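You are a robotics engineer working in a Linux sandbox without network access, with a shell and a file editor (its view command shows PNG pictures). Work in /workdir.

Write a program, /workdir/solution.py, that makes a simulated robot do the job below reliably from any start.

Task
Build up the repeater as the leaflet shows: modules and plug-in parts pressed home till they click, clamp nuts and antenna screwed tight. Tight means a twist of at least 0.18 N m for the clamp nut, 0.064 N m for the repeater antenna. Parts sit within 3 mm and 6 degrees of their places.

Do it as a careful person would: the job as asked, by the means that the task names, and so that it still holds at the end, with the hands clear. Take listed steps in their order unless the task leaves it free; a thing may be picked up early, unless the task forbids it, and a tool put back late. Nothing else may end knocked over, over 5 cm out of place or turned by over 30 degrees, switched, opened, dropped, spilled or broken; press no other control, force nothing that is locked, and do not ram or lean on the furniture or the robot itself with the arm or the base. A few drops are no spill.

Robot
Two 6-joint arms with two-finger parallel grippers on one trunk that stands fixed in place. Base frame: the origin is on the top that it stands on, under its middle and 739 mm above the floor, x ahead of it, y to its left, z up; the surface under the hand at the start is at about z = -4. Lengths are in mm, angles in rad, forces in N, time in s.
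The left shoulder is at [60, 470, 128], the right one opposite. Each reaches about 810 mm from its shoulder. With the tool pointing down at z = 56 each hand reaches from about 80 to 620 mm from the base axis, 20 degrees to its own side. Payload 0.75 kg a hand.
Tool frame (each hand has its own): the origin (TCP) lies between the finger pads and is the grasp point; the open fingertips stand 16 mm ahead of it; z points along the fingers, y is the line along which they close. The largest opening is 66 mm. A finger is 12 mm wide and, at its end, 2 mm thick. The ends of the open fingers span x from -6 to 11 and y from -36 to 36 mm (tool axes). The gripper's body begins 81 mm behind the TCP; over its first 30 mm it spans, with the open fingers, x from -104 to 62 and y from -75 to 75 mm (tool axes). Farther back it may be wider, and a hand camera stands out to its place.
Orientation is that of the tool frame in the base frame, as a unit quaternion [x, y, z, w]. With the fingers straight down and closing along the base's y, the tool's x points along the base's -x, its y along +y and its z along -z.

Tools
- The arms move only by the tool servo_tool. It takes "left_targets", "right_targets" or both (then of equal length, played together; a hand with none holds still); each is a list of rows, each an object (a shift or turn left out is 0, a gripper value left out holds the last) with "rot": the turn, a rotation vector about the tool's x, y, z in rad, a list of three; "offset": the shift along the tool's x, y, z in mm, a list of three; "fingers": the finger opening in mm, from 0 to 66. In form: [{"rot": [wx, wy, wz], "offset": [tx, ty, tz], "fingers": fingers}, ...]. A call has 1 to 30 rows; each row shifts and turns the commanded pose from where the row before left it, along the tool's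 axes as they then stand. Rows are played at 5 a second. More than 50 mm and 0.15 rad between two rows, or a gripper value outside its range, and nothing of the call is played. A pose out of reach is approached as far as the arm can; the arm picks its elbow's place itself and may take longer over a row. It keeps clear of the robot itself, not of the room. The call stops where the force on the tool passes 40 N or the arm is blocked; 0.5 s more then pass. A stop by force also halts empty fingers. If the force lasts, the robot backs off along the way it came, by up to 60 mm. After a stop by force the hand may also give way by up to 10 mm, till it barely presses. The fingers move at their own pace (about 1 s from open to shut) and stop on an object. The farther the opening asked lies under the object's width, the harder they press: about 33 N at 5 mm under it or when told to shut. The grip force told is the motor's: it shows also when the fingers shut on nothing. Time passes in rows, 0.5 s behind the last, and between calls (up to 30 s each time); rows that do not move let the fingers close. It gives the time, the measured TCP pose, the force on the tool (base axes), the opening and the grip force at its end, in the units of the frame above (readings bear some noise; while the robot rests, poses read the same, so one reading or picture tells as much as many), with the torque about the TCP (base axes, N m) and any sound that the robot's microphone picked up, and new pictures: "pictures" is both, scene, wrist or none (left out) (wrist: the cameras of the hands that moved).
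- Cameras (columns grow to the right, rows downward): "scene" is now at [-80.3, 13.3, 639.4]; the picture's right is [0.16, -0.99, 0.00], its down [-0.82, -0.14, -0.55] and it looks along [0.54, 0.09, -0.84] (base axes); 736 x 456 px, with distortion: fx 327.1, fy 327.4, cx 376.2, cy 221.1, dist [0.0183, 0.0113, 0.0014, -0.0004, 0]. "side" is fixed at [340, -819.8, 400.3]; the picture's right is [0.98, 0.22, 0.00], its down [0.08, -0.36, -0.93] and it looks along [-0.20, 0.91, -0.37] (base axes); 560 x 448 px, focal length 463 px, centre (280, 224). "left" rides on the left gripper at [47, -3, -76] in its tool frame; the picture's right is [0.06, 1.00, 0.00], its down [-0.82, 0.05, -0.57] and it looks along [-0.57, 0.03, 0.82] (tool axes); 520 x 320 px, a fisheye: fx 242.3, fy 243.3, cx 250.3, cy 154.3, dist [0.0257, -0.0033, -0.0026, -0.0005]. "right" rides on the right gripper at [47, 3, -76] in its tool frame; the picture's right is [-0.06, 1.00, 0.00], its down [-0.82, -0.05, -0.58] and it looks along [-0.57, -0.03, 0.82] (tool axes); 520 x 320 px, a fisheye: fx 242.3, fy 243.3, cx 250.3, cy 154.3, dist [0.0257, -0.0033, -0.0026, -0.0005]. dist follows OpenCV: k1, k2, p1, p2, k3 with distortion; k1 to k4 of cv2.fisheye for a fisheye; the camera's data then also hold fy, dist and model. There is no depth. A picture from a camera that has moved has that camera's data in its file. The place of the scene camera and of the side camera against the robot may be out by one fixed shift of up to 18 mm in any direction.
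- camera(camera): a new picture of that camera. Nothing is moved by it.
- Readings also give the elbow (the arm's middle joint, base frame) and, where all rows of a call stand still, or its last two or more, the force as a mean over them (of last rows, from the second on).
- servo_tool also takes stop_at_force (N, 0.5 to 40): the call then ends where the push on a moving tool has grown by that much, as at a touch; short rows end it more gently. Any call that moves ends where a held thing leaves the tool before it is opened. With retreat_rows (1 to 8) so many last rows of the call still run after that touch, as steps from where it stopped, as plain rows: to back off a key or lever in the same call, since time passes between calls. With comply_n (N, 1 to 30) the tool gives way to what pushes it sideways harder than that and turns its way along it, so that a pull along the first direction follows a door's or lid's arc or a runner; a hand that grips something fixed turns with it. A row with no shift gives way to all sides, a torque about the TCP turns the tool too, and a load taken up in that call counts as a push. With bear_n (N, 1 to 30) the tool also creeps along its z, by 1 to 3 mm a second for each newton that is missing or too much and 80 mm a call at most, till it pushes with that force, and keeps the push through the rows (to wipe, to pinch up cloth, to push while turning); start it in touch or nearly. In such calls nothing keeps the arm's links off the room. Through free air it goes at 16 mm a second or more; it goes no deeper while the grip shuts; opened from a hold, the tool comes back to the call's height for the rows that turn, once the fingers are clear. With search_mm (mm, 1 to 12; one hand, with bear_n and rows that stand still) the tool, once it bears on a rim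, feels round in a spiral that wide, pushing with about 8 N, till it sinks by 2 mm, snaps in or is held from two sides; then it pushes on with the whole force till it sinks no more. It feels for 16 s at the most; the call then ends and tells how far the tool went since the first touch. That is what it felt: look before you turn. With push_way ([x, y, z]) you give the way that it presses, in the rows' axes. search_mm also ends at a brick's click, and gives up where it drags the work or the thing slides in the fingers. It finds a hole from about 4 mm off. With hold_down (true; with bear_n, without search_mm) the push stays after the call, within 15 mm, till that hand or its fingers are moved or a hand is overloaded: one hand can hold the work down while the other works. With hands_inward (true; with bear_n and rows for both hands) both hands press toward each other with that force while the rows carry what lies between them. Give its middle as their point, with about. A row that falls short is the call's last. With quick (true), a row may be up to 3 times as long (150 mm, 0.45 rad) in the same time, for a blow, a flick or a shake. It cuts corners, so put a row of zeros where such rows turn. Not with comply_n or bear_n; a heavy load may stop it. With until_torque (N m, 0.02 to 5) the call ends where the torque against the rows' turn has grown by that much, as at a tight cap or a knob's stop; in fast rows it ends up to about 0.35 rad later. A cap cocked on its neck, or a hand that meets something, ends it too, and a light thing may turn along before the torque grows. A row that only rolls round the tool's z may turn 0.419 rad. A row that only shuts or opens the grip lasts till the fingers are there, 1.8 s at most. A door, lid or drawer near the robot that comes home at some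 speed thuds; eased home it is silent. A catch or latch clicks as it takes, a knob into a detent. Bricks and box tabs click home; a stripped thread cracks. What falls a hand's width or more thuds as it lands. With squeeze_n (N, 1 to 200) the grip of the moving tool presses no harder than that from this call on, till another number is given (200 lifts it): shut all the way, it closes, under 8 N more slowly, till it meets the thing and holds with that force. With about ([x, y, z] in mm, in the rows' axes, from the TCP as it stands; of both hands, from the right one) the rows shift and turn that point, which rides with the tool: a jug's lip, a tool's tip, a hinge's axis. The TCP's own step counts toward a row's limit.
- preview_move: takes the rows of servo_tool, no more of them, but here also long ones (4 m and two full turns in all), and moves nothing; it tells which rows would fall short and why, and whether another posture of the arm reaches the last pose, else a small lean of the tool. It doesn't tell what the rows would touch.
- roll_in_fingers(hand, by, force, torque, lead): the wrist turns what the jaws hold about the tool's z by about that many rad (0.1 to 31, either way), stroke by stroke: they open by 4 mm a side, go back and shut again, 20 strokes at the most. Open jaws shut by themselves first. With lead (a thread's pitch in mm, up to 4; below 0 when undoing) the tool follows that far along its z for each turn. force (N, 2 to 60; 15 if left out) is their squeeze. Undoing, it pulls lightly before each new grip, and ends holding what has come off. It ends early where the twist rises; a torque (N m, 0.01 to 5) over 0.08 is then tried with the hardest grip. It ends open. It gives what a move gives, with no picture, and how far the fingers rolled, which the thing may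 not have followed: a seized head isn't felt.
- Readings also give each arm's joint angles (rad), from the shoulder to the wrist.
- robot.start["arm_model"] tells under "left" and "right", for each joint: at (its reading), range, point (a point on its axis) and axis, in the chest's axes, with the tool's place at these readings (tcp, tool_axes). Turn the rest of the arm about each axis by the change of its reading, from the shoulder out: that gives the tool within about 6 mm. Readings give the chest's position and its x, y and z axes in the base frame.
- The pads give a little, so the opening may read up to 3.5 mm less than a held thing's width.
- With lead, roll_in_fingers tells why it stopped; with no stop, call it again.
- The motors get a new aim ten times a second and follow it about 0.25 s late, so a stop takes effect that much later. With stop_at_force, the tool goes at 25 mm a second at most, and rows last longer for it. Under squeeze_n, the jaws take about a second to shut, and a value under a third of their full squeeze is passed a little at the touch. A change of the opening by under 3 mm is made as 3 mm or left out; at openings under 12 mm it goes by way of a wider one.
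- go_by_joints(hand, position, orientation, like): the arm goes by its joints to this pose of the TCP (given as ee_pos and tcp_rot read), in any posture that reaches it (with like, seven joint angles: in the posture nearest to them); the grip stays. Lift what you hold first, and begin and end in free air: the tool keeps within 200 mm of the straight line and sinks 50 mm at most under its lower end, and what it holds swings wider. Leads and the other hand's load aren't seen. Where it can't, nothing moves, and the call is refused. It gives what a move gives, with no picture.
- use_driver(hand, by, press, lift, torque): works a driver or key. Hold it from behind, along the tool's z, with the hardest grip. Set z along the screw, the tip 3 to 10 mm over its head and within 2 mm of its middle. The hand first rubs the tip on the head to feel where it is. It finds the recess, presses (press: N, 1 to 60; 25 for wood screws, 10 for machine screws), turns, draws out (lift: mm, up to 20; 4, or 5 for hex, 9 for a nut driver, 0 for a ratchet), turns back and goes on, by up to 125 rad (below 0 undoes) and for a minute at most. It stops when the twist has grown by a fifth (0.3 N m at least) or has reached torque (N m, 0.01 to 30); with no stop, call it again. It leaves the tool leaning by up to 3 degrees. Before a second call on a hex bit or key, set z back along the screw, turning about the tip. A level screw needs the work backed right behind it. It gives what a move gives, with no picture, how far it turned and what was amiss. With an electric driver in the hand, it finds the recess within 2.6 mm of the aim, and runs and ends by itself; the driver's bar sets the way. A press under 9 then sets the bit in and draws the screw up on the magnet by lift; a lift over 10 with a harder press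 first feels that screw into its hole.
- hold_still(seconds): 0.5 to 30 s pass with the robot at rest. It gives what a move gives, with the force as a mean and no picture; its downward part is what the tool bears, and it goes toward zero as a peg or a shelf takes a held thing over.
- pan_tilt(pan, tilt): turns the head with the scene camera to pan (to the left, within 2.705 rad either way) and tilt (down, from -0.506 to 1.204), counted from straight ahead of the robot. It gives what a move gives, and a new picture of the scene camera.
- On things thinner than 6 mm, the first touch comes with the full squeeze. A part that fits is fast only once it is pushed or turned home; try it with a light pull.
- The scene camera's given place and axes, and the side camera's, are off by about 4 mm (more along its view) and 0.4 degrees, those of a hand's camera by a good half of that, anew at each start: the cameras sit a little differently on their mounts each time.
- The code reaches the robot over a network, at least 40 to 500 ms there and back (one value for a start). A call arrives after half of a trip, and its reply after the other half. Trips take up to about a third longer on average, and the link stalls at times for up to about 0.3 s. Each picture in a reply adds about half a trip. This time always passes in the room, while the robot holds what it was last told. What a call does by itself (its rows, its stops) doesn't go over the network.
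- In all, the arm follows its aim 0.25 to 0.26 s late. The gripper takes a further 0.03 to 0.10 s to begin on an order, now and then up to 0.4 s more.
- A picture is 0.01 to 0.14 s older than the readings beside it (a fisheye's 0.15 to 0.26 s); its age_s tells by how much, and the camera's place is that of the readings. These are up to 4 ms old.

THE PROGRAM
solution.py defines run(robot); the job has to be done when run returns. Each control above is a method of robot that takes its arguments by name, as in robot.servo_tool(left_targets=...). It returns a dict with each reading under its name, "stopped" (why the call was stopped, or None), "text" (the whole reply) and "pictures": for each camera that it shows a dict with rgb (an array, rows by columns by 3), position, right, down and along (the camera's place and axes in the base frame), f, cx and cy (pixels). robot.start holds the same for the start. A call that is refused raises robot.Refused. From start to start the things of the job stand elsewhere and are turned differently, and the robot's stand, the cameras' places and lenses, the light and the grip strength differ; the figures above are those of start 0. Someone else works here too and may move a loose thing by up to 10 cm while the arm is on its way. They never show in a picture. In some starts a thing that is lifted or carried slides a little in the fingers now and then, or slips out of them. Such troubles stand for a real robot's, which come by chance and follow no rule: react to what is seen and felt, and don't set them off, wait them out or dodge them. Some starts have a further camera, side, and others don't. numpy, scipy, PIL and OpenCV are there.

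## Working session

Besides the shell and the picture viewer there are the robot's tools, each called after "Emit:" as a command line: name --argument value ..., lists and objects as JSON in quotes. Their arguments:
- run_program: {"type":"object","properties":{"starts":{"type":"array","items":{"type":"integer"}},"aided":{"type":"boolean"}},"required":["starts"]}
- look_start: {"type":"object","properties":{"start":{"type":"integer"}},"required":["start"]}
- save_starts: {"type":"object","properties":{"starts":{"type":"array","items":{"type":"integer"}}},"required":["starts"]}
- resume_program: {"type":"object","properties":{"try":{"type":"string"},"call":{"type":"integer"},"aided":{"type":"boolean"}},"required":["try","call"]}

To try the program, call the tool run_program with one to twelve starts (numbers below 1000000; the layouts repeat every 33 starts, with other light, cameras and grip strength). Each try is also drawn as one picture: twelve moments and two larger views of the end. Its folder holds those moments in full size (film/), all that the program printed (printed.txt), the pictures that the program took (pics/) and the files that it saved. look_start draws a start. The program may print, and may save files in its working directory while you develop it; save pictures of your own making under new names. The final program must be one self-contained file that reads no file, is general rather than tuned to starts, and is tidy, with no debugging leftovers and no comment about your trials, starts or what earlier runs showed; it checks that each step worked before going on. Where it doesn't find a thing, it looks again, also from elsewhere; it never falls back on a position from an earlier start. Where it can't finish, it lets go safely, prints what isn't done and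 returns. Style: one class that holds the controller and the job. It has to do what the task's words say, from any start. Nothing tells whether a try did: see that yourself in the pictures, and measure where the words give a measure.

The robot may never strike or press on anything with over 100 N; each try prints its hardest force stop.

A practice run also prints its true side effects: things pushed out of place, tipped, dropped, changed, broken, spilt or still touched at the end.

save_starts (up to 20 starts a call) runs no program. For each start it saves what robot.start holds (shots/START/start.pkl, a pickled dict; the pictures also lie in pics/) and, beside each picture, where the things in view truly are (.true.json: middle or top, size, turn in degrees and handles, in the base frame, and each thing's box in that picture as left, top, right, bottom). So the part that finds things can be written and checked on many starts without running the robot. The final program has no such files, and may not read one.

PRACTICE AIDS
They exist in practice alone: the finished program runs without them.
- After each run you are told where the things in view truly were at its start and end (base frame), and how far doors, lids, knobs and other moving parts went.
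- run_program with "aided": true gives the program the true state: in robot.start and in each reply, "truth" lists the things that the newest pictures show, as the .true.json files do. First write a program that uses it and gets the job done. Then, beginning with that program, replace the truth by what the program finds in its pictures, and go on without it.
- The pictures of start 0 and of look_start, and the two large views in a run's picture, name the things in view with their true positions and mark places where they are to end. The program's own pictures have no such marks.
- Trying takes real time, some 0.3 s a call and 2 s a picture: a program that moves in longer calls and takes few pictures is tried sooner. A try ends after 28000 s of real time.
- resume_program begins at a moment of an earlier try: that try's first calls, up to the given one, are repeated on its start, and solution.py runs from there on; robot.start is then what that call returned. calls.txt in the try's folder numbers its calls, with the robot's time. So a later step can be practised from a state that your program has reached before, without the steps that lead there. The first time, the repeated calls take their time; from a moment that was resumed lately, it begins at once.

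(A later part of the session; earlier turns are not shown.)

```bash
cd /workdir; cat src/p6b_search.py src/p7_plan.py
```

```text
    # ------------------------------------------------------------ finding the parts

    def supports(self, part):
        """The wide things that the part may rest on, as (model, pose) pairs."""
        return [(TABLE, self.bench()), *self.hiders()[:2], *self.pads] + [
            (other.model, other.pose) for other in self.parts[:4] if other.pose is not None and other is not part]

    def is_taken(self, part, pose):
        """Whether the part's middle would lie in the body of one that is already fast."""
        fast = [(Record(boxes=other.model.boxes[:1]), other.pose) for other in self.parts if other.seated]
        return clearance(balls_at(pose, np.r_[part.middle, 1][None]), fast) < 0

    def feet(self, part, point):
        """Points near this one at each height at which the part may rest there."""
        around = point + max(0.4 * np.median(part.size), 12) * np.array([0 * EX, EX, -EX, EY, -EY])
        levels = on_top(around, self.supports(part))[:, 2]
        if part.kind == "bar":
            return [at(*point[:2], z) for z in np.unique([levels.max(), *self.bench()[2, 3] + (0, BAR_REST)])]
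        stacked = np.maximum(levels, on_top(around, self.hiders(part))[:, 2])
        return [at(*point[:2], z) for z in np.unique([*levels, stacked[0], stacked.max()])]

    def survey(self):
        """Looks the whole bench over with the head's camera and the hands', each time from other sides."""
        self.park()
        self.command("pan_tilt", pan=0.1, tilt=1.1)
        scene, again = self.last_view("scene"), self.state[BENCH_PLACE].any()
        if again:
            self.register(scene)
        elif not self.find_bench(scene):
            raise RuntimeError("the chassis and the tray are not seen")
        views = []
        for hand, outlooks in OUTLOOKS.items():
            for x, y, bearing in outlooks + again * self.dice.uniform(-50, 50, np.shape(outlooks)):
                views.append(self.look_at([hand], place(self.bench(), at(x, y, 10)), 300, bearing=bearing * DEG))
        for view in filter(None, views):
            view.pose = self.camera_of(view, self.state)
        return [scene, *filter(None, views)]

    def search(self, parts, views):
        """Gives each of these parts the pose that the views bear out best, or else only a trace of where it may be."""
        lasts = {part.name: [] if part.pose is None else [part.pose] for part in parts}
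        for part in parts:
            part.pose = None
        x, y = np.meshgrid(np.arange(-600, 720, GRID), np.arange(-420, 360, GRID))
        ground = on_top(place(self.bench(), np.dstack([x, y, 0 * x])), self.supports(parts[0]))
        parts = sorted(parts, key=lambda part: (part.size.max() < 100, part.holder is None, PAINTS[part.paint] is None,
                                                -part.size.max()))
        for height, group in itertools.groupby(parts, lambda part: 22 if part.size.max() > 100 else 8):
            drapes = [drape(view, ground + height * EZ, self.bodies()[1:]) for view in views]
            for part in group:
                hints = [place(pose, part.middle) for pose in lasts[part.name]]
                hints += [] if part.holder is None else [place(self.tray(), part.holder)]
                hints = [np.unravel_index(norm((ground - point)[..., :2]).argmin(), x.shape) for point in hints]
                others = [(other.model, other.pose) for other in self.parts if other.pose is not None
                          and (PAINTS[part.paint] is None or other.paint == part.paint)]
                image = sum(paint_map(drapes, ground, tint) for tint in part.tints)
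                rounds = rings(views, drapes, ground, image, part, 4) if part.kind in ("nut", "knob") else []
                cells = [(i, j) for i, j in hints + rounds + blobs(image, part, 24)
                         if all(norm(ground[i, j, :2] - point[:2]) > 22 for point in part.ruled_out)
                         and clearance(np.r_[ground[i, j] + height * EZ, 0][None], others) > 2]
                best, part.trace = 0.4, shift(*ground[cells[0]]) @ part.rests[0] if cells else None
                for (rank, (i, j)), choice in itertools.product(enumerate(cells), range(min(len(views), 2))):
                    if best > 0.84 - 0.005 * rank:
                        break
                    view = views[np.argsort([-weights[i - 2:i + 3, j - 2:j + 3].sum() for _, weights in drapes])[choice]]
                    result = recognise([view], part, self.feet(part, ground[i, j]), 1.3 * height, self.hiders(part),
                                       lasts[part.name] if (i, j) in hints[:1] else ())
                    if PAINTS[part.paint] is None and len(views) > 2 and 0.4 < result.belief < 0.8:
                        others = [other for other in views if other is not view]
                        result.belief = second_opinion(others, part, result, self.hiders(part))
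                    merit = result.belief - 0.005 * rank + 0.2 * ((i, j) in hints and result.belief > 0.55)
                    if merit > best and not self.is_taken(part, result.pose):
                        best, part.pose = merit + 0.04, result.pose
                for view in views:
                    view.slopes.clear()

    def take_stock(self):
        """Finds the bench, the parts and the pad that the clamp bar lies on."""
        self.search(self.parts, self.survey())
        for part in self.parts:
            if part.kind == "bar" and part.pose is not None:
                pose = shift(*part.pose[:2, 3], self.bench()[2, 3] + BAR_REST) @ turn("z", heading(part.pose[:2, 0]))
                self.pads = [(BAR_PAD, pose)]

    def inspect(self, part, views):
        """Looks closely at a part, from more sides till it is clear how it lies; gives the belief in that, if any."""
        looks, sides, belief = [], [], 0.0
        standing = self.chassis() @ part.seat @ shift(z=part.proud)
        for count in range(5):
            point = place(part.pose, part.middle)
            toward = unit(min((shoulder - point for shoulder in SHOULDERS.values()), key=norm)) - 1.3 * sum(sides)
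            aslant = max(unit(part.sides @ part.pose[:3, :3].T), key=lambda side: side[:2] @ toward[:2] - 9 * (side[2] < 0.2))
            sides.append(aslant if count or on_end(part, part.pose) else EZ)
            view = self.look_at(HANDS, point, 125 + part.size.max() / 2, sides[-1], without=part)
            if view is None:
                break
            looks.append(view)
            guesses = [pose for pose in (part.pose, standing) if norm(place(pose, part.middle) - point) < 30]
            result = recognise(looks[-3:], part, self.feet(part, point), 14, self.hiders(part), guesses)
            belief = result.belief * (not self.is_taken(part, result.pose))
            if belief < min(0.36 + 0.1 * count, 0.54):
                break
            part.pose = result.pose
            part.sure = result.sure or self.in_seat(part)
            if part.sure and belief > (self.enough_for(part) if count else 0.78):
                self.check_neighbours(part, view)
                return belief
        views += looks[-1:]
        return belief * (belief > 0.56)

    def enough_for(self, part):
        """The belief that settles where a part is. Much on the bench is grey, so a grey part needs more."""
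        return 0.56 if part.sure and (PAINTS[part.paint] or self.in_seat(part)) else 0.68

    def check_neighbours(self, part, view):
        """Brings the poses of the other loose parts in a close view up to date."""
        for other in self.parts:
            if other is part or other.seated or other.pose is None or norm((other.pose - view.pose)[:3, 3]) > 260:
                continue
            last, result = other.pose, refit([view], other, other.pose, RESTING * 1.5, self.hiders(other))
            if result.sought[0] > 20 and result.share > 0.55:
                other.pose = result.pose
            elif result.sought[0] > 20 and result.share < 0.3:
                self.search([other], [view])
                if other.pose is None or norm((other.pose - last)[:3, 3]) > 130:
                    other.pose = last

    def locate(self, part):
        """Finds a part: where it was last, else nearby, else anywhere. A weak find counts if there is no better one."""
        views, last, finds = [], part.pose, [(0.0, None)]

        def confirmed():
            point, belief = place(part.pose, part.middle), self.inspect(part, views)
            if belief > self.enough_for(part):
                part.ruled_out.clear()
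                return True
            part.ruled_out.append(point)
            finds.append((belief, part.pose))
            return False

        def found(tries):
            for _ in range(tries * bool(views)):
                self.search([part], views)
                if part.pose is None or confirmed():
                    return part.pose is not None
            return False

        if last is not None:
            if confirmed():
                return
            if not finds[-1][0]:
                part.ruled_out.pop()
            point = on_top(place(last, part.middle[None]), self.supports(part))[0]
            views += filter(None, [self.look_at(HANDS, point, 260, bearing=bearing) for bearing in (-1.6, 1.6)])
            if found(2):
                return
        views = self.survey()
        if found(2):
            return
        self.search([other for other in self.parts if not other.seated], views)
        if not found(3):
            part.ruled_out = part.ruled_out[2:] if part.pose is not None else []
            _, part.pose = max(finds, key=lambda find: find[0])
            if part.pose is None:
                raise RuntimeError("it is not seen")

    # ------------------------------------------------------------ planning

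    def grasp_costs(self, part, poses, usable, gape):
        """By pose, hand and grasp: how awkward it is to hold the part there; infinite where it can't be."""
        grasps, bodies = part.grasps, self.bodies(part)
        costs = np.full((len(poses), len(HANDS), len(usable)), np.inf)
        pairs = np.argwhere(usable & (poses[:, 2, :3] @ grasps.poses[:, :3, 2].T < -0.3))
        for batch in np.array_split(pairs, len(pairs) // 1500 + 1):
            for side, hand in enumerate(HANDS):
                tools = poses[batch[:, 0]] @ grasps.poses[batch[:, 1]]
                joints = joints_for(hand, np.array([tools, tools @ shift(z=-STANDOFF), shift(z=part.lift) @ tools]))
                slack = np.where(abs(joints - joints[0]).max((0, 2)) < 0.7, joint_room(joints).min(0), -1)
                some = np.flatnonzero(slack > 0)
                balls = map(balls_at, arm_frames(hand, joints[:, some]), (UPPER_ARM_BALLS, FOREARM_BALLS, HAND_BALLS))
                room = clearance(np.concatenate(list(balls), 2), bodies).min(0)
                some, room = some[room > 3], room[room > 3]
                widths, gaps = grasps.widths[batch[some, 1]], np.zeros(len(some))
                for width in np.unique(widths):
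                    opening, alike = min(width + gape, OPEN), some[widths == width]
                    balls = np.vstack([finger_balls(opening)]
                                      + [finger_balls(opening)[::3] - (0, 0, back, 0) for back in (20, STANDOFF)])
                    gaps[widths == width] = np.minimum(clearance(balls_at(tools[alike], balls), bodies, 4.0),
                                                       self.own_room(hand, joints[:, alike], opening).min(0))
                cost = (0.06 * np.maximum(15 - room, 0) + 0.25 * (4 - gaps) + 4 * np.maximum(0.25 - slack[some], 0)
                        + (1 + tools[some, 2, 2]) + 12 * stretch(joints[:, some]).max(0))
                costs[batch[some, 0], side, batch[some, 1]] = np.where(gaps > 0.3, cost, np.inf)
        return costs

    def free_spots(self, part):
        """Points on the table, well apart, with room for the part and the fingers."""
        x, y = np.meshgrid(np.arange(-360, 481, 20), np.arange(-260, 141, 20))
        feet = place(self.bench(), np.c_[x.ravel(), y.ravel(), 0 * x.ravel()])
        balls = np.c_[feet + 5 * EZ, np.full(len(feet), min(norm(part.size[[0, 2]]) / 2, 45))]
        room = clearance(balls[:, None], self.bodies(part)[1:], 70.0)
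        reach = np.array([abs(norm(feet - shoulder) - 440) for shoulder in SHOULDERS.values()])
        merit = np.where(room > 18, room - 0.2 * reach.min(0) - 0.05 * reach.max(0), -np.inf)
        for spot in part.blocked[-2:]:
            merit[norm((feet - spot)[:, :2]) < 100] = -np.inf
        spots = []
        while len(spots) < 14 and np.isfinite(merit.max()):
            spots.append(feet[merit.argmax()])
            merit[norm(feet - spots[-1]) < 75] = -np.inf
        return spots

    def stops_for(self, part, rests):
        """Poses in which the part can be set down on the table in one of these ways."""
        stops = np.array([shift(*spot) @ turn("z", yaw * DEG) @ rest
                          for spot in self.free_spots(part) for yaw in range(0, 360, 30) for rest in rests]).reshape(-1, 4, 4)
        return stops[clearance(balls_at(stops, part.balls), self.bodies(part)[1:]) > 15]

    def plan(self, part, aside=False):
        """The first move of the easiest way to the part's seat: a hand, a grasp and where to set it down, if at all.

        With aside the way has to lead over the table. None if there is no way.
        """
        grasps = part.grasps
        starts, seats = part.pose @ part.twins, self.chassis() @ part.seat @ part.twins
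        first = self.grasp_costs(part, starts, np.ones(len(grasps.costs), bool), PICK_GAPE)
        if not np.isfinite(first).any():
            return None
        last = self.grasp_costs(part, shift(z=part.proud) @ seats, grasps.final, SEAT_GAPE)
        if part.kind == "nut":
            # Only from behind does the camera see enough of the modules to tell where the stud is.
            last += 0.75 * (1 - part.twins[:, None, 1, :3] @ grasps.poses[:, :3, 0].T)
        take, seat = first.min(0) + grasps.costs, last.min(0) + grasps.views
        onward, stops = seat, None
        for breadth in (30, 150):
            if (take + onward).min() < (5 + 2 * REGRASP if breadth > 30 else 5 * (not aside)):
                break
            usable = np.zeros(len(grasps.costs), bool)
            for costs in (*take, *(seat + grasps.costs)):
                ranked = np.argsort(costs)[:np.isfinite(costs).sum()]
                usable[ranked[:breadth // 2]] = usable[ranked[::len(ranked) // breadth + 1]] = True
            usable[grasps.costs == 0] |= breadth > 30
            stands = [way for way in part.stands if abs(way[2, 0] * part.pose[2, 0]) > 0.9]
            stops = self.stops_for(part, part.rests + ([UPRIGHT] if part.kind == "antenna" else stands))
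            middle = self.grasp_costs(part, stops, usable, PICK_GAPE)
            for _ in range(3):
                via = middle + (middle + grasps.costs + onward).min((1, 2), keepdims=True) + REGRASP
                onward = np.minimum(seat, via.min(0, initial=np.inf))
        total = take + (via.min(0, initial=np.inf) if aside else onward)
        if not np.isfinite(total.min()):
            return None
        side, grasp = np.unravel_index(total.argmin(), total.shape)
        part.pose = starts[first[:, side, grasp].argmin()]
        direct = onward[side, grasp] == seat[side, grasp] and not aside
        return Record(hand=HANDS[side], index=grasp, grasp=grasps.poses[grasp], width=grasps.widths[grasp], cost=total.min(),
                      twin=part.twins[last[:, side, grasp].argmin() * direct],
                      stop=None if direct else stops[via[:, side, grasp].argmin()])

    def plan_touch(self, part, pose, point, way=0 * EX, width=0.0):
        """A hand and a tool pose that put the fingertips, a width apart, on a point of the part's top, and can go on by a way."""
        yaw, lean = (a.ravel() * DEG for a in np.meshgrid(range(0, 360, 15), range(-60, 61, 6)))
        edge = np.clip(lean / 0.3, -1, 1) * (4.85 if way.any() else 0)
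        poses = shift(*point) @ shift(z=(4.85 - abs(edge)) * abs(np.sin(lean))) @ turn("z", heading(pose[:2, 0]) + yaw)
        poses = poses @ turn("y", np.pi + lean) @ shift(edge) @ shift(*-FINGER_TIP)
        others, costs = self.bodies(part), []
        for hand in HANDS:
            joints = joints_for(hand, np.array([poses, shift(*way) @ poses, shift(z=30) @ poses, shift(*way + 30 * EZ) @ poses]))
            slack = np.where(abs(joints - joints[0]).max((0, 2)) < 1, joint_room(joints).min(0), -1)
            room = np.minimum(self.room_at(hand, joints[0], width, others + [(part.model, shift(z=-3) @ pose)]),
                              self.room_at(hand, joints[1], width, others))
            cost = (3 * abs(lean) + 6 * np.maximum(0.3 - slack, 0) + np.maximum(2.5 - room, 0) + 0.6 * (hand != self.busy)
                    + 0.1 * abs(joints[0] - self.joints(hand)).sum(1) + 12 * stretch(joints[:2]).max(0))
            costs.append(np.where((slack > 0) & (room > 0), cost, np.inf))
        side, best = np.unravel_index(np.argmin(costs), (len(HANDS), len(poses)))
        return Record(hand=HANDS[side], pose=poses[best], way=way, width=width) if np.isfinite(costs[side][best]) else None

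    def plan_drag(self, part):
        """A touch that drags the part along a free, straight way to where more grasps reach it."""
        yaws, lengths = np.arange(0, 360, 20) * DEG + heading(self.bench()[:2, 0]), np.arange(0, 121, 5)
        ways = lengths[:, None, None] * turn("z", yaws)[:, :3, 0]
        poses = shift(*np.moveaxis(ways, -1, 0)) @ part.pose
        room = clearance(balls_at(shift(z=4) @ poses, part.balls), self.bodies(part), 1.0)
        ends = (np.minimum.accumulate(room) > room[0] - 1.5) & (lengths[:, None] % 30 == 0) & (lengths[:, None] > 0)
        ends[ends] = [not unsound(part, pose, self.hiders(part)) for pose in poses[ends]]
        costs = self.grasp_costs(part, (poses[ends][:, None] @ part.twins).reshape(-1, 4, 4), part.grasps.costs < 0.4, PICK_GAPE)
        counts = np.isfinite(costs).sum((1, 2)).reshape(-1, len(part.twins)).sum(1)
        spare = clearance(balls_at(poses[ends], part.balls), self.bodies(part)[1:], 40.0)
        body, longest = part.model.boxes[0], part.pose[:3, part.size.argmax()] * part.size.max()
        points = place(part.pose, part.middle if part.kind == "antenna" else body.mean(0)) + np.outer((0, -0.2, 0.2), longest)
        width = 5.0 * (min((body[1] - body[0])[abs(part.pose[2, :3]) < 0.8]) > 17)
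        for way in ways[ends][np.argsort(norm(ways[ends]) / 300 - spare / 100 - counts / counts.max(initial=1))][:8]:
            for point in on_top(points - 2 * unit(way), [(part.model, part.pose)]):
                touch = self.plan_touch(part, part.pose, point, way, width) if np.isfinite(point[2]) else None
                if touch:
                    return touch
        raise RuntimeError("the fingers can't get at it")
```

```bash
cd /workdir; cat src/p6_class.py
```

```text
# ---------------------------------------------------------------- the job

# What the pictures calibrate: the joints' zeros, the cameras' mounts and the places of bench, chassis and tray.
ZEROS = {"left": slice(0, 6), "right": slice(6, 12)}
MOUNTS = {"left": slice(12, 18), "right": slice(18, 24)}
BENCH_PLACE, CHASSIS_PLACE, TRAY_PLACE = slice(24, 28), slice(28, 31), slice(31, 34)
FIRST_DOUBT = np.r_[[0.012, 0.012, 0.012, 0.035, 0.035, 0.035] * 2, [2, 2, 2, 0.004, 0.004, 0.004] * 2,
                    12, 12, 6, 0.04, 7, 7, 0.03, 0.1, 0.1, 0.001]
DRIFT = np.r_[[0.0003] * 12, [0.03, 0.03, 0.03, 0.0001, 0.0001, 0.0001] * 2,
              0.02, 0.02, 0.02, 0, 0.15, 0.15, 0.001, 0.1, 0.1, 0.0005]
SHOVE = np.array([12, 12, 0.06])
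OPEN, PICK_GAPE, SEAT_GAPE = 66.0, 12.0, 3.0
REGRASP, ATTEMPTS, UNCLEAR = 4.0, 8, 0.4
LEVER = np.array([1, 1, 1, 150, 150, 150])
# How far below the rim of its seat a part is aimed as it lands, and with what push.
LANDINGS = {**dict.fromkeys(PLUGS, (6, 7)), "module": (6, 1), "bar": (6, 1), "nut": (2, 1), "antenna": (7, 2)}
TORQUES, PITCH, STROKE = {"nut": 0.18, "antenna": 0.064}, 1.0, 5.3
# Points of the bench that each hand looks at in a survey, and its bearing in degrees.
OUTLOOKS = {"right": [(330, -150, 0), (150, 30, 180), (300, 160, 120), (390, 240, 40), (420, 10, 90)],
            "left": [(60, -150, 0), (20, 80, 180), (-60, 0, -90), (-150, -140, -90), (-280, 80, -60), (-450, 0, 0)]}


class RepeaterJob:
    """Drives the robot and builds the repeater."""

    def __init__(self, robot):
        self.robot, self.reading = robot, robot.start
        self.state, self.doubt = np.zeros(len(FIRST_DOUBT)), np.diag(FIRST_DOUBT ** 2)
        self.aims = dict.fromkeys(HANDS)
        self.senses = {hand: np.zeros(6) for hand in HANDS}
        self.push, self.clicked, self.jolted = 0.0, False, set()
        self.goals, self.mounts, self.dice = {}, {}, np.random.default_rng(0)
        self.parts, self.pads = kit(), []
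        self.held = self.grip = self.busy = None
        self.grips, self.shares = [], []

    # ------------------------------------------------------------ where things are

    def read_pose(self, hand):
        return pose_of(self.reading[f"{hand}_ee_pos"], Rotation.from_quat(self.reading[f"{hand}_tcp_rot"]).as_matrix())

    def joints(self, hand):
        return joints_for(hand, self.read_pose(hand)) + self.state[ZEROS[hand]]

    def tool(self, hand):
        return tool_at(hand, self.joints(hand))

    def opening(self, hand):
        return self.reading[f"{hand}_grip_width"]

    def bench(self, state=None):
        x, y, z, yaw = (self.state if state is None else state)[BENCH_PLACE]
        return shift(x, y, z) @ turn("z", yaw)

    def chassis(self, state=None):
        x, y, yaw = (self.state if state is None else state)[CHASSIS_PLACE]
        return self.bench(state) @ shift(x, y) @ turn("z", yaw)

    def tray(self, state=None):
        x, y, yaw = (self.state if state is None else state)[TRAY_PLACE]
        return self.bench(state) @ shift(*TRAY_AT + (x, y, 0)) @ turn("z", yaw) @ shift(*-TRAY_AT)

    def bodies(self, without=None):
        """Everything that stands in the way, as (model, pose) pairs."""
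        # An arm's base is as far ahead of its given place as the tool is of its reading.
        leads = [(tool_at(hand, PARKED + self.state[ZEROS[hand]]) - tool_at(hand, PARKED))[0, 3] for hand in HANDS]
        bench, bases = self.bench(), [(shape, shift(lead) @ pose) for (shape, pose), lead in zip(ARM_BASES, np.repeat(leads, 2))]
        fixed = [(TABLE, bench), (TRAY, self.tray()), (ROOM, bench), (OTHER_KIT, bench), (CHASSIS, self.chassis()),
                 (LEAFLET, bench @ LEAFLET_AT), (STAND, np.eye(4)), *bases, *self.pads]
        return fixed + [(part.model, part.pose) for part in self.parts
                        if part.pose is not None and part is not without and part is not self.held]

    def hiders(self, without=None):
        """What may hide things from a camera, as (model, pose) pairs."""
        return [(CHASSIS, self.chassis()), (TRAY, self.tray()), (TABLE, shift(z=-3) @ self.bench()),
                *((shape, shift(z=-3) @ pose) for shape, pose in self.pads)] + [
            (part.model, part.pose) for part in self.parts if part.pose is not None and part is not without]

    def own_room(self, hand, joints, width):
        """How much nearer to the arm's base the robot, which goes by its readings, would let the hand come."""
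        tools = tool_at(hand, joints - self.state[ZEROS[hand]])
        return clearance(balls_at(tools, np.r_[HAND_BALLS, finger_balls(width)]), ARM_BASES, 40.0) - 10

    def room_at(self, hand, joints, width, bodies):
        """How much room the arm has at each of these joint angles; less than none where it would pick another posture."""
        upper, fore, tool = arm_frames(hand, joints)
        balls = [balls_at(tool, np.r_[HAND_BALLS, finger_balls(width)]), balls_at(fore, FOREARM_BALLS),
                 balls_at(upper, UPPER_ARM_BALLS)]
        if self.held:
            balls.append(balls_at(tool @ self.grip, self.held.balls))
        room = np.minimum(clearance(np.concatenate(balls, -2), bodies), self.own_room(hand, joints, width))
        return np.where(abs(joints_for(hand, tool) - joints).max(-1) < 0.01, room, -99)

    # ------------------------------------------------------------ moving

    def play(self, hand, path, fingers=None, push=0.0, **options):
        """Moves along true joint angles, one row each, and ends pushing down with about this force."""
        if self.aims[hand] is None:
            self.take_aim(hand)
        rows = []
        for goal, self.push in zip(path, np.linspace(self.push, push, len(path) + 1)[1:]):
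            self.senses[hand] = np.clip(self.senses[hand] + (goal - self.goals[hand]) / 0.0007, -1, 1)
            self.goals[hand] = goal
            for pose in between(self.aims[hand], self.aim_for(hand, goal), 49, 0.148):
                step = step_of(inverse(self.aims[hand]) @ pose)
                if norm(step[:3]) < 0.6 and norm(step[3:]) < 0.006:
                    rows.append({})
                else:
                    rows.append({"offset": step[:3].tolist(), "rot": step[3:].tolist()})
                    self.aims[hand] = pose
        if fingers is not None:
            rows[0]["fingers"] = float(fingers)
        chunks = np.array_split(rows, (len(rows) + 29) // 30)
        for chunk in chunks:
            extra = options if chunk is chunks[-1] else {**options, "pictures": "none"}
            self.command("servo_tool", **{f"{hand}_targets": list(chunk)}, **extra)
            if self.reading["stopped"]:
                raise RuntimeError(self.reading["stopped"])
            if "out of reach" in self.reading["text"]:
                self.jolted.add(hand)
                if norm(self.lag(hand) * LEVER) > 10 + push:
                    self.take_aim(hand)
                    raise RuntimeError("out of reach")

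    def command(self, control, **arguments):
        """Calls a control and keeps its reply. After a stop the commanded poses are the measured ones."""
        self.reading = getattr(self.robot, control)(**arguments)
        sounds = " ".join(line for line in self.reading["text"].splitlines() if "heard" in line)
        self.clicked = (self.clicked or "snap" in sounds or "click" in sounds) and "pop" not in sounds
        if self.reading["stopped"]:
            self.push, self.jolted = 0.0, set(HANDS)
            for hand in HANDS:
                self.aims[hand], self.goals[hand] = self.read_pose(hand), self.joints(hand)

    def aim_for(self, hand, goal):
        """The pose to command so that the joints, with their sag and friction, come to the goal."""
        sag = sag_of(hand, goal, self.push)
        trail = (FRICTION + FRICTION_SHARE * abs(sag)) * self.senses[hand]
        return tool_at(hand, goal - self.state[ZEROS[hand]] - sag + trail)

    def take_aim(self, hand):
        """Sets the commanded pose, from which rows count, to a known one."""
        self.goals[hand], self.senses[hand] = self.joints(hand), np.zeros(6)
        aim = self.aims[hand] = self.aim_for(hand, self.goals[hand])
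        self.jolted.discard(hand)
        self.command("go_by_joints", hand=hand, position=aim[:3, 3].tolist(), like=list(self.reading[f"{hand}_joint angles"]),
                     orientation=Rotation.from_matrix(aim[:3, :3]).as_quat().tolist())

    def lag(self, hand):
        """The step from the tool's goal to where it is."""
        return difference(self.tool(hand), tool_at(hand, self.goals[hand]))

    def trim(self, hand):
        """Learns from where a move through free air ended."""
        lag = self.lag(hand)
        self.aims[hand] = nudged(self.aims[hand], lag * np.clip(norm(lag * LEVER) / 7, 0.3, 0.9))
        if norm(lag * LEVER) > 9:
            self.jolted.add(hand)

    def settle(self, hand):
        """Brings the tool nearer to its goal, from a little above it, if it has come to rest off it."""
        goal = tool_at(hand, self.goals[hand])
        for _ in range(2):
            if 2.5 < norm(self.lag(hand)[:3]) < 10:
                above = shift(z=7 + max(self.lag(hand)[2], 0)) @ goal
                self.glide(hand, shift(z=8) @ above, 5)
                self.glide(hand, above, 2, 2)
                self.trim(hand)
                self.glide(hand, goal, 1.5, 2)
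        if norm(self.lag(hand)[:3]) > 5:
            raise RuntimeError("the fingers are blocked")

    def route(self, hand, goal, widths, margin=15):
        """The shortest path of joint angles to the goal that is free at each of these openings of the fingers.

        Away from its ends it keeps a margin, or a smaller one if there is no other way.
        """
        if joint_room(goal) < -0.1:
            raise RuntimeError("out of reach")
        tools, bodies = tool_at(hand, np.array([self.joints(hand), goal])), self.bodies()
        ends = joints_for(hand, tools)
        rooms = {width: self.room_at(hand, ends, width, bodies) for width in np.rint(widths)}

        def free(start, end):
            dense = np.linspace(start, end, 2 * len(joint_path(start, end)) + 1)
            away = norm(tool_at(hand, dense)[:, None, :3, 3] - tools[:, :3, 3])
            needs = {width: np.minimum((room - 1.5 + margin * away / 100).min(1), margin) for width, room in rooms.items()}
            return all((self.room_at(hand, dense, width, bodies) >= need).all() for width, need in needs.items())

        scatter = self.dice.random((3, 150, 6))
        near = ends[0] + scatter[0] * (goal - ends[0]) + scatter[1] - 0.5 + scatter[2, :, :1] * (0, -0.7, 0, 0, 0, 0)
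        near = np.vstack([joints_for(hand, shift(z=z) @ tools) for z in (40, 90, 160)] + [PARKED, near])
        near = np.clip(near, JOINTS_LOW, JOINTS_HIGH)
        stops = np.r_[ends, near[self.room_at(hand, near, max(widths), bodies) > 8]]
        lengths, tested = rows_for(stops[:, None] - stops) + 3, set()
        for _ in range(400):
            before, way = csgraph.dijkstra(lengths, indices=1, return_predecessors=True)[1], [0]
            if before[0] < 0:
                break
            while way[-1] != 1:
                way.append(before[way[-1]])
            legs = list(zip(way, way[1:]))
            blocked = [(a, b) for a, b in legs if (a, b) not in tested and not free(stops[a], stops[b])]
            if not blocked:
                return np.vstack([[*joint_path(stops[a], stops[b]), stops[b]] for a, b in legs])
            tested.update(legs)
            for a, b in blocked:
                lengths[a, b] = lengths[b, a] = 0
        if margin > 3:
            return self.route(hand, goal, widths, margin - 4)
        raise RuntimeError("no free way for the arm")

    def travel(self, hand, goal, **options):
        """Takes a hand to these joint angles, after the other one has made room."""
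        if self.busy != hand:
            self.park()
        self.busy = hand
        if hand in self.jolted:
            self.take_aim(hand)
        widths = self.opening(hand), options.get("fingers", self.opening(hand))
        path = np.r_[self.route(hand, goal, widths), [goal]]
        # The fingers wait till they have room to move.
        wait = np.argmax(self.room_at(hand, path, widths[1], self.bodies()) > 2) * ("fingers" in options)
        if wait:
            self.play(hand, path[:wait])
        self.play(hand, path[wait:], **options)
        self.trim(hand)

    def glide(self, hand, pose, stride=12, rests=0, **options):
        """Moves the tool straight to a pose, by the stride in each row."""
        path = joints_for(hand, between(tool_at(hand, self.goals[hand]), pose, stride))
        if joint_room(path).min() < -0.1:
            raise RuntimeError("out of reach")
        self.play(hand, [*path] + [path[-1]] * rests, **options)

    def relax(self, hand, push=0.0, goal=None, **options):
        """Lets the arm rest without strain where it is, or at joint angles nearby."""
        self.goals[hand], self.senses[hand] = self.joints(hand) if goal is None else goal, np.zeros(6)
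        self.play(hand, [self.goals[hand]] * 2, push=push, **options)

    def fingers(self, hand, width, **options):
        self.command("servo_tool", **{f"{hand}_targets": [{"fingers": float(width)}, {}]}, **options)

    # ------------------------------------------------------------ seeing

    def camera_of(self, view, state, jitter=np.zeros(6)):
        """The true pose of a view's camera by a calibration."""
        if view.hand is None:
            return nudged(view.given, jitter)
        tool = tool_at(view.hand, view.joints + state[ZEROS[view.hand]] + jitter)
        return tool @ nudged(self.mounts[view.hand], state[MOUNTS[view.hand]])

    def last_view(self, camera):
        """The view of the last reply, with the robot's own parts marked as not clear."""
        view = make_view(self.reading["pictures"][camera])
        view.hand, view.given = camera if camera in HANDS else None, view.pose
        if view.hand:
            view.joints = joints_for(camera, self.read_pose(camera))
            view.pose = self.camera_of(view, self.state)
            if self.held:
                self.held.pose = self.tool(camera) @ self.grip
            corners = place(inverse(view.pose) @ self.tool(camera), finger_corners(self.opening(camera), FINGER[:, 0]))
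            cover(view, np.concatenate([corners[:, 1:], corners[:, :-1]], 2).reshape(-1, 8, 3), 3)
        return view

    def register(self, view, tries=3):
        """Finds the view's true pose by the chassis and the tray, and learns from it."""
        size = len(self.state)
        self.doubt = self.doubt + np.diag(DRIFT ** 2)
        jitter = (0.0008 + 0.08 * stretch(view.joints), 0.0008) if view.hand else (7, 0.007)
        root = np.diag(np.r_[np.zeros(size), np.repeat(jitter, 3)])
        root[:size, :size] = np.linalg.cholesky(self.doubt)
        hiders = self.hiders()
        modules = [(part, self.hiders(part)) for part in self.parts if part.seated and part.kind == "module"]

        def sights_at(x):
            state = self.state + x[:size]
            camera, chassis = self.camera_of(view, state, x[size:]), self.chassis(state)
            return [sight_of(view, CHASSIS, chassis, camera, hiders[1:]),
                    sight_of(view, TRAY, self.tray(state), camera, hiders[:1] + hiders[2:]),
                    *(sight_of(view, part.model, chassis @ part.seat, camera, others) for part, others in modules)]

        result = fit(sights_at, root, tries)
        for own, sights in ((CHASSIS_PLACE, np.arange(len(modules) + 2) != 1), (TRAY_PLACE, [1])):
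            if view.hand and result.found[sights].sum() < 0.5 * result.sought[sights].sum() - 5:
                shoved = fit(sights_at, np.c_[root, np.eye(len(root))[:, own] * SHOVE], tries)
                result = shoved if shoved.share > result.share + 0.1 else result
        good = result.share > 0.55 and result.found.sum() > 40
        if good:
            tray, self.state, self.doubt = self.tray(), self.state + result.x[:size], result.cov[:size, :size]
            view.pose = self.camera_of(view, self.state, result.x[size:])
            for part in self.parts:
                if part.seated:
                    part.pose = self.chassis() @ part.seat
                elif is_over(part, TRAY, tray):
                    part.pose = self.tray() @ inverse(tray) @ part.pose
        return good

    def find_mounts(self):
        """Finds where each hand's camera sits by the fingers in its first picture."""
        for hand in HANDS:
            view = make_view(self.reading["pictures"][hand])
            self.mounts[hand] = inverse(self.read_pose(hand)) @ view.pose
            fingers, own = fingers_model(self.opening(hand)), MOUNTS[hand]
            result, mount = max(((fit(lambda x: [sight_of(view, fingers, np.eye(4), nudged(mount, x))], FIRST_DOUBT[own], 4), mount)
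                                 for mount in self.mounts[hand] @ shift(z=np.arange(-9, 13, 3))),
                                key=lambda pair: pair[0].share - 0.004 * pair[0].strain ** 2)
            if result.share > 0.6:
                self.mounts[hand], self.state[own], self.doubt[own, own] = mount, result.x, result.cov

    def find_bench(self, view):
        """Finds the dark chassis beside the light tray."""
        x, y = np.meshgrid(np.arange(-160, 441, 4), np.arange(-120, 121, 4))
        pattern = np.float32((abs(x - TRAY_AT[0]) < 120) & (abs(y - TRAY_AT[1]) < 105)) - 0.4 * ((abs(x) < 135) & (abs(y) < 75))
        xs, ys, guesses = np.arange(-700, 900, 4), np.arange(0, 760, 4), []
        for yaw in np.arange(-120, -59, 3) * DEG:
            frame = shift(z=20) @ turn("z", yaw)
            scores = cv2.matchTemplate(plan_of(view, frame, xs, ys)[0].mean(2), np.float32(pattern), cv2.TM_CCOEFF_NORMED)
            guesses += [(scores[j, i], *place(frame, at(xs[i] + 160, ys[j] + 120, -25)), yaw)
                        for j, i in np.argwhere(scores == ndimage.maximum_filter(scores, 15))]
        for _, *self.state[BENCH_PLACE] in sorted(guesses, reverse=True)[:25]:
            if self.register(view, 6):
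                return True
        self.state[BENCH_PLACE] = 0
        return False

    def park(self):
        """Takes the arms out of the way."""
        for hand in HANDS:
            if hand not in self.goals:
                start = self.joints(hand)
                raised = start - (0, 0.2, 0, 0, 0, 0)
                self.play(hand, np.r_[joint_path(start, raised), joint_path(raised, PARKED)], fingers=OPEN)
        if self.busy:
            self.travel(self.busy, PARKED, fingers=OPEN)
            self.busy = None

    def look_at(self, hands, point, distance, side=EZ, bearing=None, without=None):
        """Takes a picture of a point, from as near to the given side as an arm can; None if none can."""
        yaw, pitch, roll, farther = (a.ravel() for a in np.meshgrid(
            np.arange(0, 360, 20) * DEG, np.arange(-72, 49, 12) * DEG, (-0.4, 0, 0.4), (0, 40, 90)))
        gaze, reach = at(-np.sin(20 * DEG), 0, np.cos(20 * DEG)), distance + farther
        poses = shift(*point) @ turn("z", yaw) @ turn("y", np.pi - pitch) @ turn("x", roll)
        sides = -poses[:, :3, :3] @ gaze
        poses = poses @ shift(*-(HAND_CAMERA + np.outer(reach, gaze)).T)
        rays = point + sides[:, None] * np.linspace(15, reach, 20).T[..., None]
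        sight = clearance(np.concatenate([rays, 0 * rays[..., :1]], -1), self.bodies(without), 10.0)
        cost = (8 * norm(sides - unit(side)) + abs(roll) + 0.04 * farther - 0.4 * sight
                + (0 if bearing is None else abs(wrap(yaw - bearing))))
        options, bodies = [], self.bodies()
        for hand in hands:
            joints = joints_for(hand, poses)
            costs = (cost + 0.3 * abs(joints - self.joints(hand)).sum(1) + 12 * stretch(joints)
                     + 0.01 * norm(point - SHOULDERS[hand]))
            order = [k for k in np.argsort(costs) if sight[k] > 2 and joint_room(joints[k]) > 0]
            for batch in np.array_split(order, len(order) // 60 + 1) if order else ():
                good = batch[self.room_at(hand, joints[batch], OPEN, bodies) > 18]
                if len(good):
                    options.append((costs[good[0]], hand, joints[good[0]]))
                    break
        if not options:
            return None
        _, hand, joints = min(options)
        self.travel(hand, joints, fingers=OPEN, pictures="wrist")
        view = self.last_view(hand)
        self.register(view)
        return view
```

```bash
cd /workdir; grep -n "presses\|misses" src/p5*.py src/p4*.py; sed -n 1,400p src/p5_kit.py | sed -n 95,180p; cat dev/knobs.py | head -40
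```

```text
src/p5_kit.py:59:        ruled_out=[], blocked=[], misses=0, presses=0)
def on_faces(thickness, z, width, height, paint):
    """Print or trim on both faces of a flat part."""
    return [oblong(at(0, side * thickness / 2, z), width, height, paint, -side * EX, EZ) for side in (-1, 1)]


def link(name, paint, x):
    shape = model(weighted(block(43.8, 11.7, 0, 19.8, paint, 2.3), 0.5 if paint == "dark" else 1),
                  *(weighted(rod(4.2, (-9.7, 0), "gold", x), 1.5) for x in (-17, 17)),
                  *on_faces(12.1, 11, 20, 6.4, "dark" if paint == "light" else "light"))
    return plug(name, "link", paint, shape, x, LINK_Y, (44, 12, 20), 10)


def fuse(name, y):
    shape = model(block(25.8, 9, 0, 19.9, "beige", 1), block(20.3, 3.7, -8, 1.5, "light", 1.5))
    return plug(name, "fuse", "beige", shape, BAYS["red"], y, (26, 9, 20), 8)


def crystal(name, paint, bay, y):
    shape = model(block(19.5, 10.3, -0.5, 23.4, paint, 2.5), *on_faces(11.4, 1, 20.7, 2.9, "light"),
                  block(12, 5.7, -8.4, 1, "gold", 1.5), solid((-10, -5.5, 0), (10, 5.5, 2)))
    return plug(name, "crystal", paint, shape, BAYS[bay], y, (20, 11, 24), 8)


def plan_key():
    shape = model(block(18, 9.2, 0, 34.2, "red", 2.5), block(12, 5.7, -8.4, 1, "gold", 1.5))
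    part = plug("plan key", "key", "red", shape, BAYS["green"], FRONT_Y, (18, 9, 34), 8)
    part.holder = TRAY_AT + (90, -80, 0)
    return part


def knob():
    grasps = [pinches(ACROSS_X, 20, [(0, 0, 9)], np.arange(-180, 180, 7.5), [4, 1])]
    body = rod(19.1, (0, 17), "dark")
    body.edges[abs(body.edges[:, 8]) > 0.5, 14] = PAINT_NAMES.index("glossy")
    return part_of("squelch knob", "knob", "dark", model(body), (BAYS["green"], REAR_Y, MODULE_TOP), 10, grasps,
                   [UPRIGHT, UPSIDE_DOWN, ON_BACK], 24)


def nut(name, x):
    shape = model(disc(at(0, 0, 14), 24.9, "any"), disc(at(0, 0, 14), 6, "dark"), disc(at(0, 0, 4), 24.9, "any", -EY),
                  disc(at(0, 0, 0), 13, "any", -EY), disc(at(0, 0, 0), 6, "dark", -EY),
                  solid((-12.5, -12.5, 4), (12.5, 12.5, 14)), solid((-6, -6, 0), (6, 6, 4)),
                  mirrors=[band(24.9, (4, 14)), band(13, (0, 3.7))])
    angles = np.arange(-180, 180, 7.5)
    grasps = [pinches(ACROSS_X, 25, [(0, 0, 9)], angles, [3.5, 2]),
              pinches(ACROSS_X, 25, [(0, 0, 9)], angles[abs(np.sin(angles * DEG)) > 0.55], [0], cost=0.6)]
    part = part_of(name, "nut", "light", shape, (x, POST_Y, MODULE_TOP + 10), STUD_TOP - MODULE_TOP - 10, grasps,
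                   [UPRIGHT, UPSIDE_DOWN, ON_BACK, ON_FRONT, turn("x", 0.75), turn("x", -0.75)], 24)
    part.rests, part.stands = part.rests[:3], part.rests[3:]
    # Bare metal is light only where it mirrors a lamp.
    part.tints.append("warm")
    return part


def antenna():
    body = rod((15.8, 15, 12.5, 11.7), (0, 24, 38, 84), "dark")
    body.edges = body.edges[body.edges[:, 8] < 0.5]
    shape = model(body, disc(at(0, 0, 84), 11.5, "any"))
    grasps = [pinches(ACROSS_X, 12, [(0, 0, 60), (0, 0, 45)], [angle], [3], final=abs(angle) < 40)
              for angle in range(-75, 76, 15)]
    part = part_of("antenna", "antenna", "dark", shape, SOCKET, 9, grasps, [ON_BACK], 24)
    part.stands = [shift(z=-12), *shift(z=-12) @ turn("z", np.arange(0, 360, 60) * DEG) @ turn("x", 0.11)]
    part.holder = TRAY_AT + (90, 80, 0)
    return part


def clamp_bar():
    shape = model(oblong(at(0, 0, 10), 255.5, 15.4, "light"), solid((-128, -8, 0), (128, 8, 10)),
                  *(disc(at(x, 0, 10), 6.6, "dark") for x in (-POST_X, POST_X)))
    grasps = [pinches(ACROSS_Y, 16, [(0, 0, 5), (-15, 0, 5), (15, 0, 5)], range(-30, 31, 10), [2.5, 1])]
    return part_of("clamp bar", "bar", "light", shape, (0, POST_Y, MODULE_TOP), STUD_TOP - MODULE_TOP, grasps, [UPRIGHT], 2)


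LINK_Y, FRONT_Y, REAR_Y = -48, -16, 14


def kit():
    """The parts in the leaflet's order."""
    return [module("power module", "red", (21.4, 4.5)), module("receiver module", "blue", (12.7, 6.1)),
            module("control module", "green", (12.7, 6.1)), module("transmitter module", "yellow", (12.7, 6.1)),
            clamp_bar(), nut("left clamp nut", -POST_X), nut("right clamp nut", POST_X),
            link("orange link", "orange", -52), link("white link", "light", 0), link("black link", "dark", 52),
            fuse("rear fuse", REAR_Y), fuse("front fuse", FRONT_Y),
            crystal("teal crystal", "teal", "blue", REAR_Y), crystal("purple crystal", "purple", "blue", FRONT_Y),
            crystal("brown crystal", "brown", "yellow", REAR_Y), crystal("pink crystal", "pink", "yellow", FRONT_Y),
            knob(), plan_key(), antenna()]
import sys,glob,re
for f in sorted(g for p in sys.argv[1].split(',') for g in glob.glob(f'/workdir/runs/{p}*/dbg.txt')):
    cur=None;out=''
    for l in open(f):
        l=re.sub(r' +',' ',l).replace('[ ','[').replace(' ]',']')
        if 'BEGIN' in l:cur='knob' in l
        if not cur:continue
        if 'PLAN' in l and 'seat' in l: out+='\n'+f.split('/')[3][-3:]+l.split()[0]+' '+l.split()[-6][0]+l.split()[-2]
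        m=re.search(r'first touch: \[(\S+), (\S+), (\S+)\]',l)
        if m:out+=f' |{"sank" if "sank" in l else "none" if "None" in l else l.split("): ")[1][:14]} {m[1]},{m[2]},{m[3]}'
        m=re.search(r'miss \[(\S+ \S+ \S+) .*?\] \[\S+ \S+ (\S+)\] (\w+)',l)
        if m:out+=f' ({m[1]}{"!" if m[3]=="IN" else ""})'
        if re.search(' (push|press) ',l):out+=' '+l.split()[2][:2]+l.split()[-1].split('.')[0]
        if 'snap' in l:out+=' SNAP'
        if 'MISHAP' in l: out+=' MISHAP'
    print(out,end='')
print()
```

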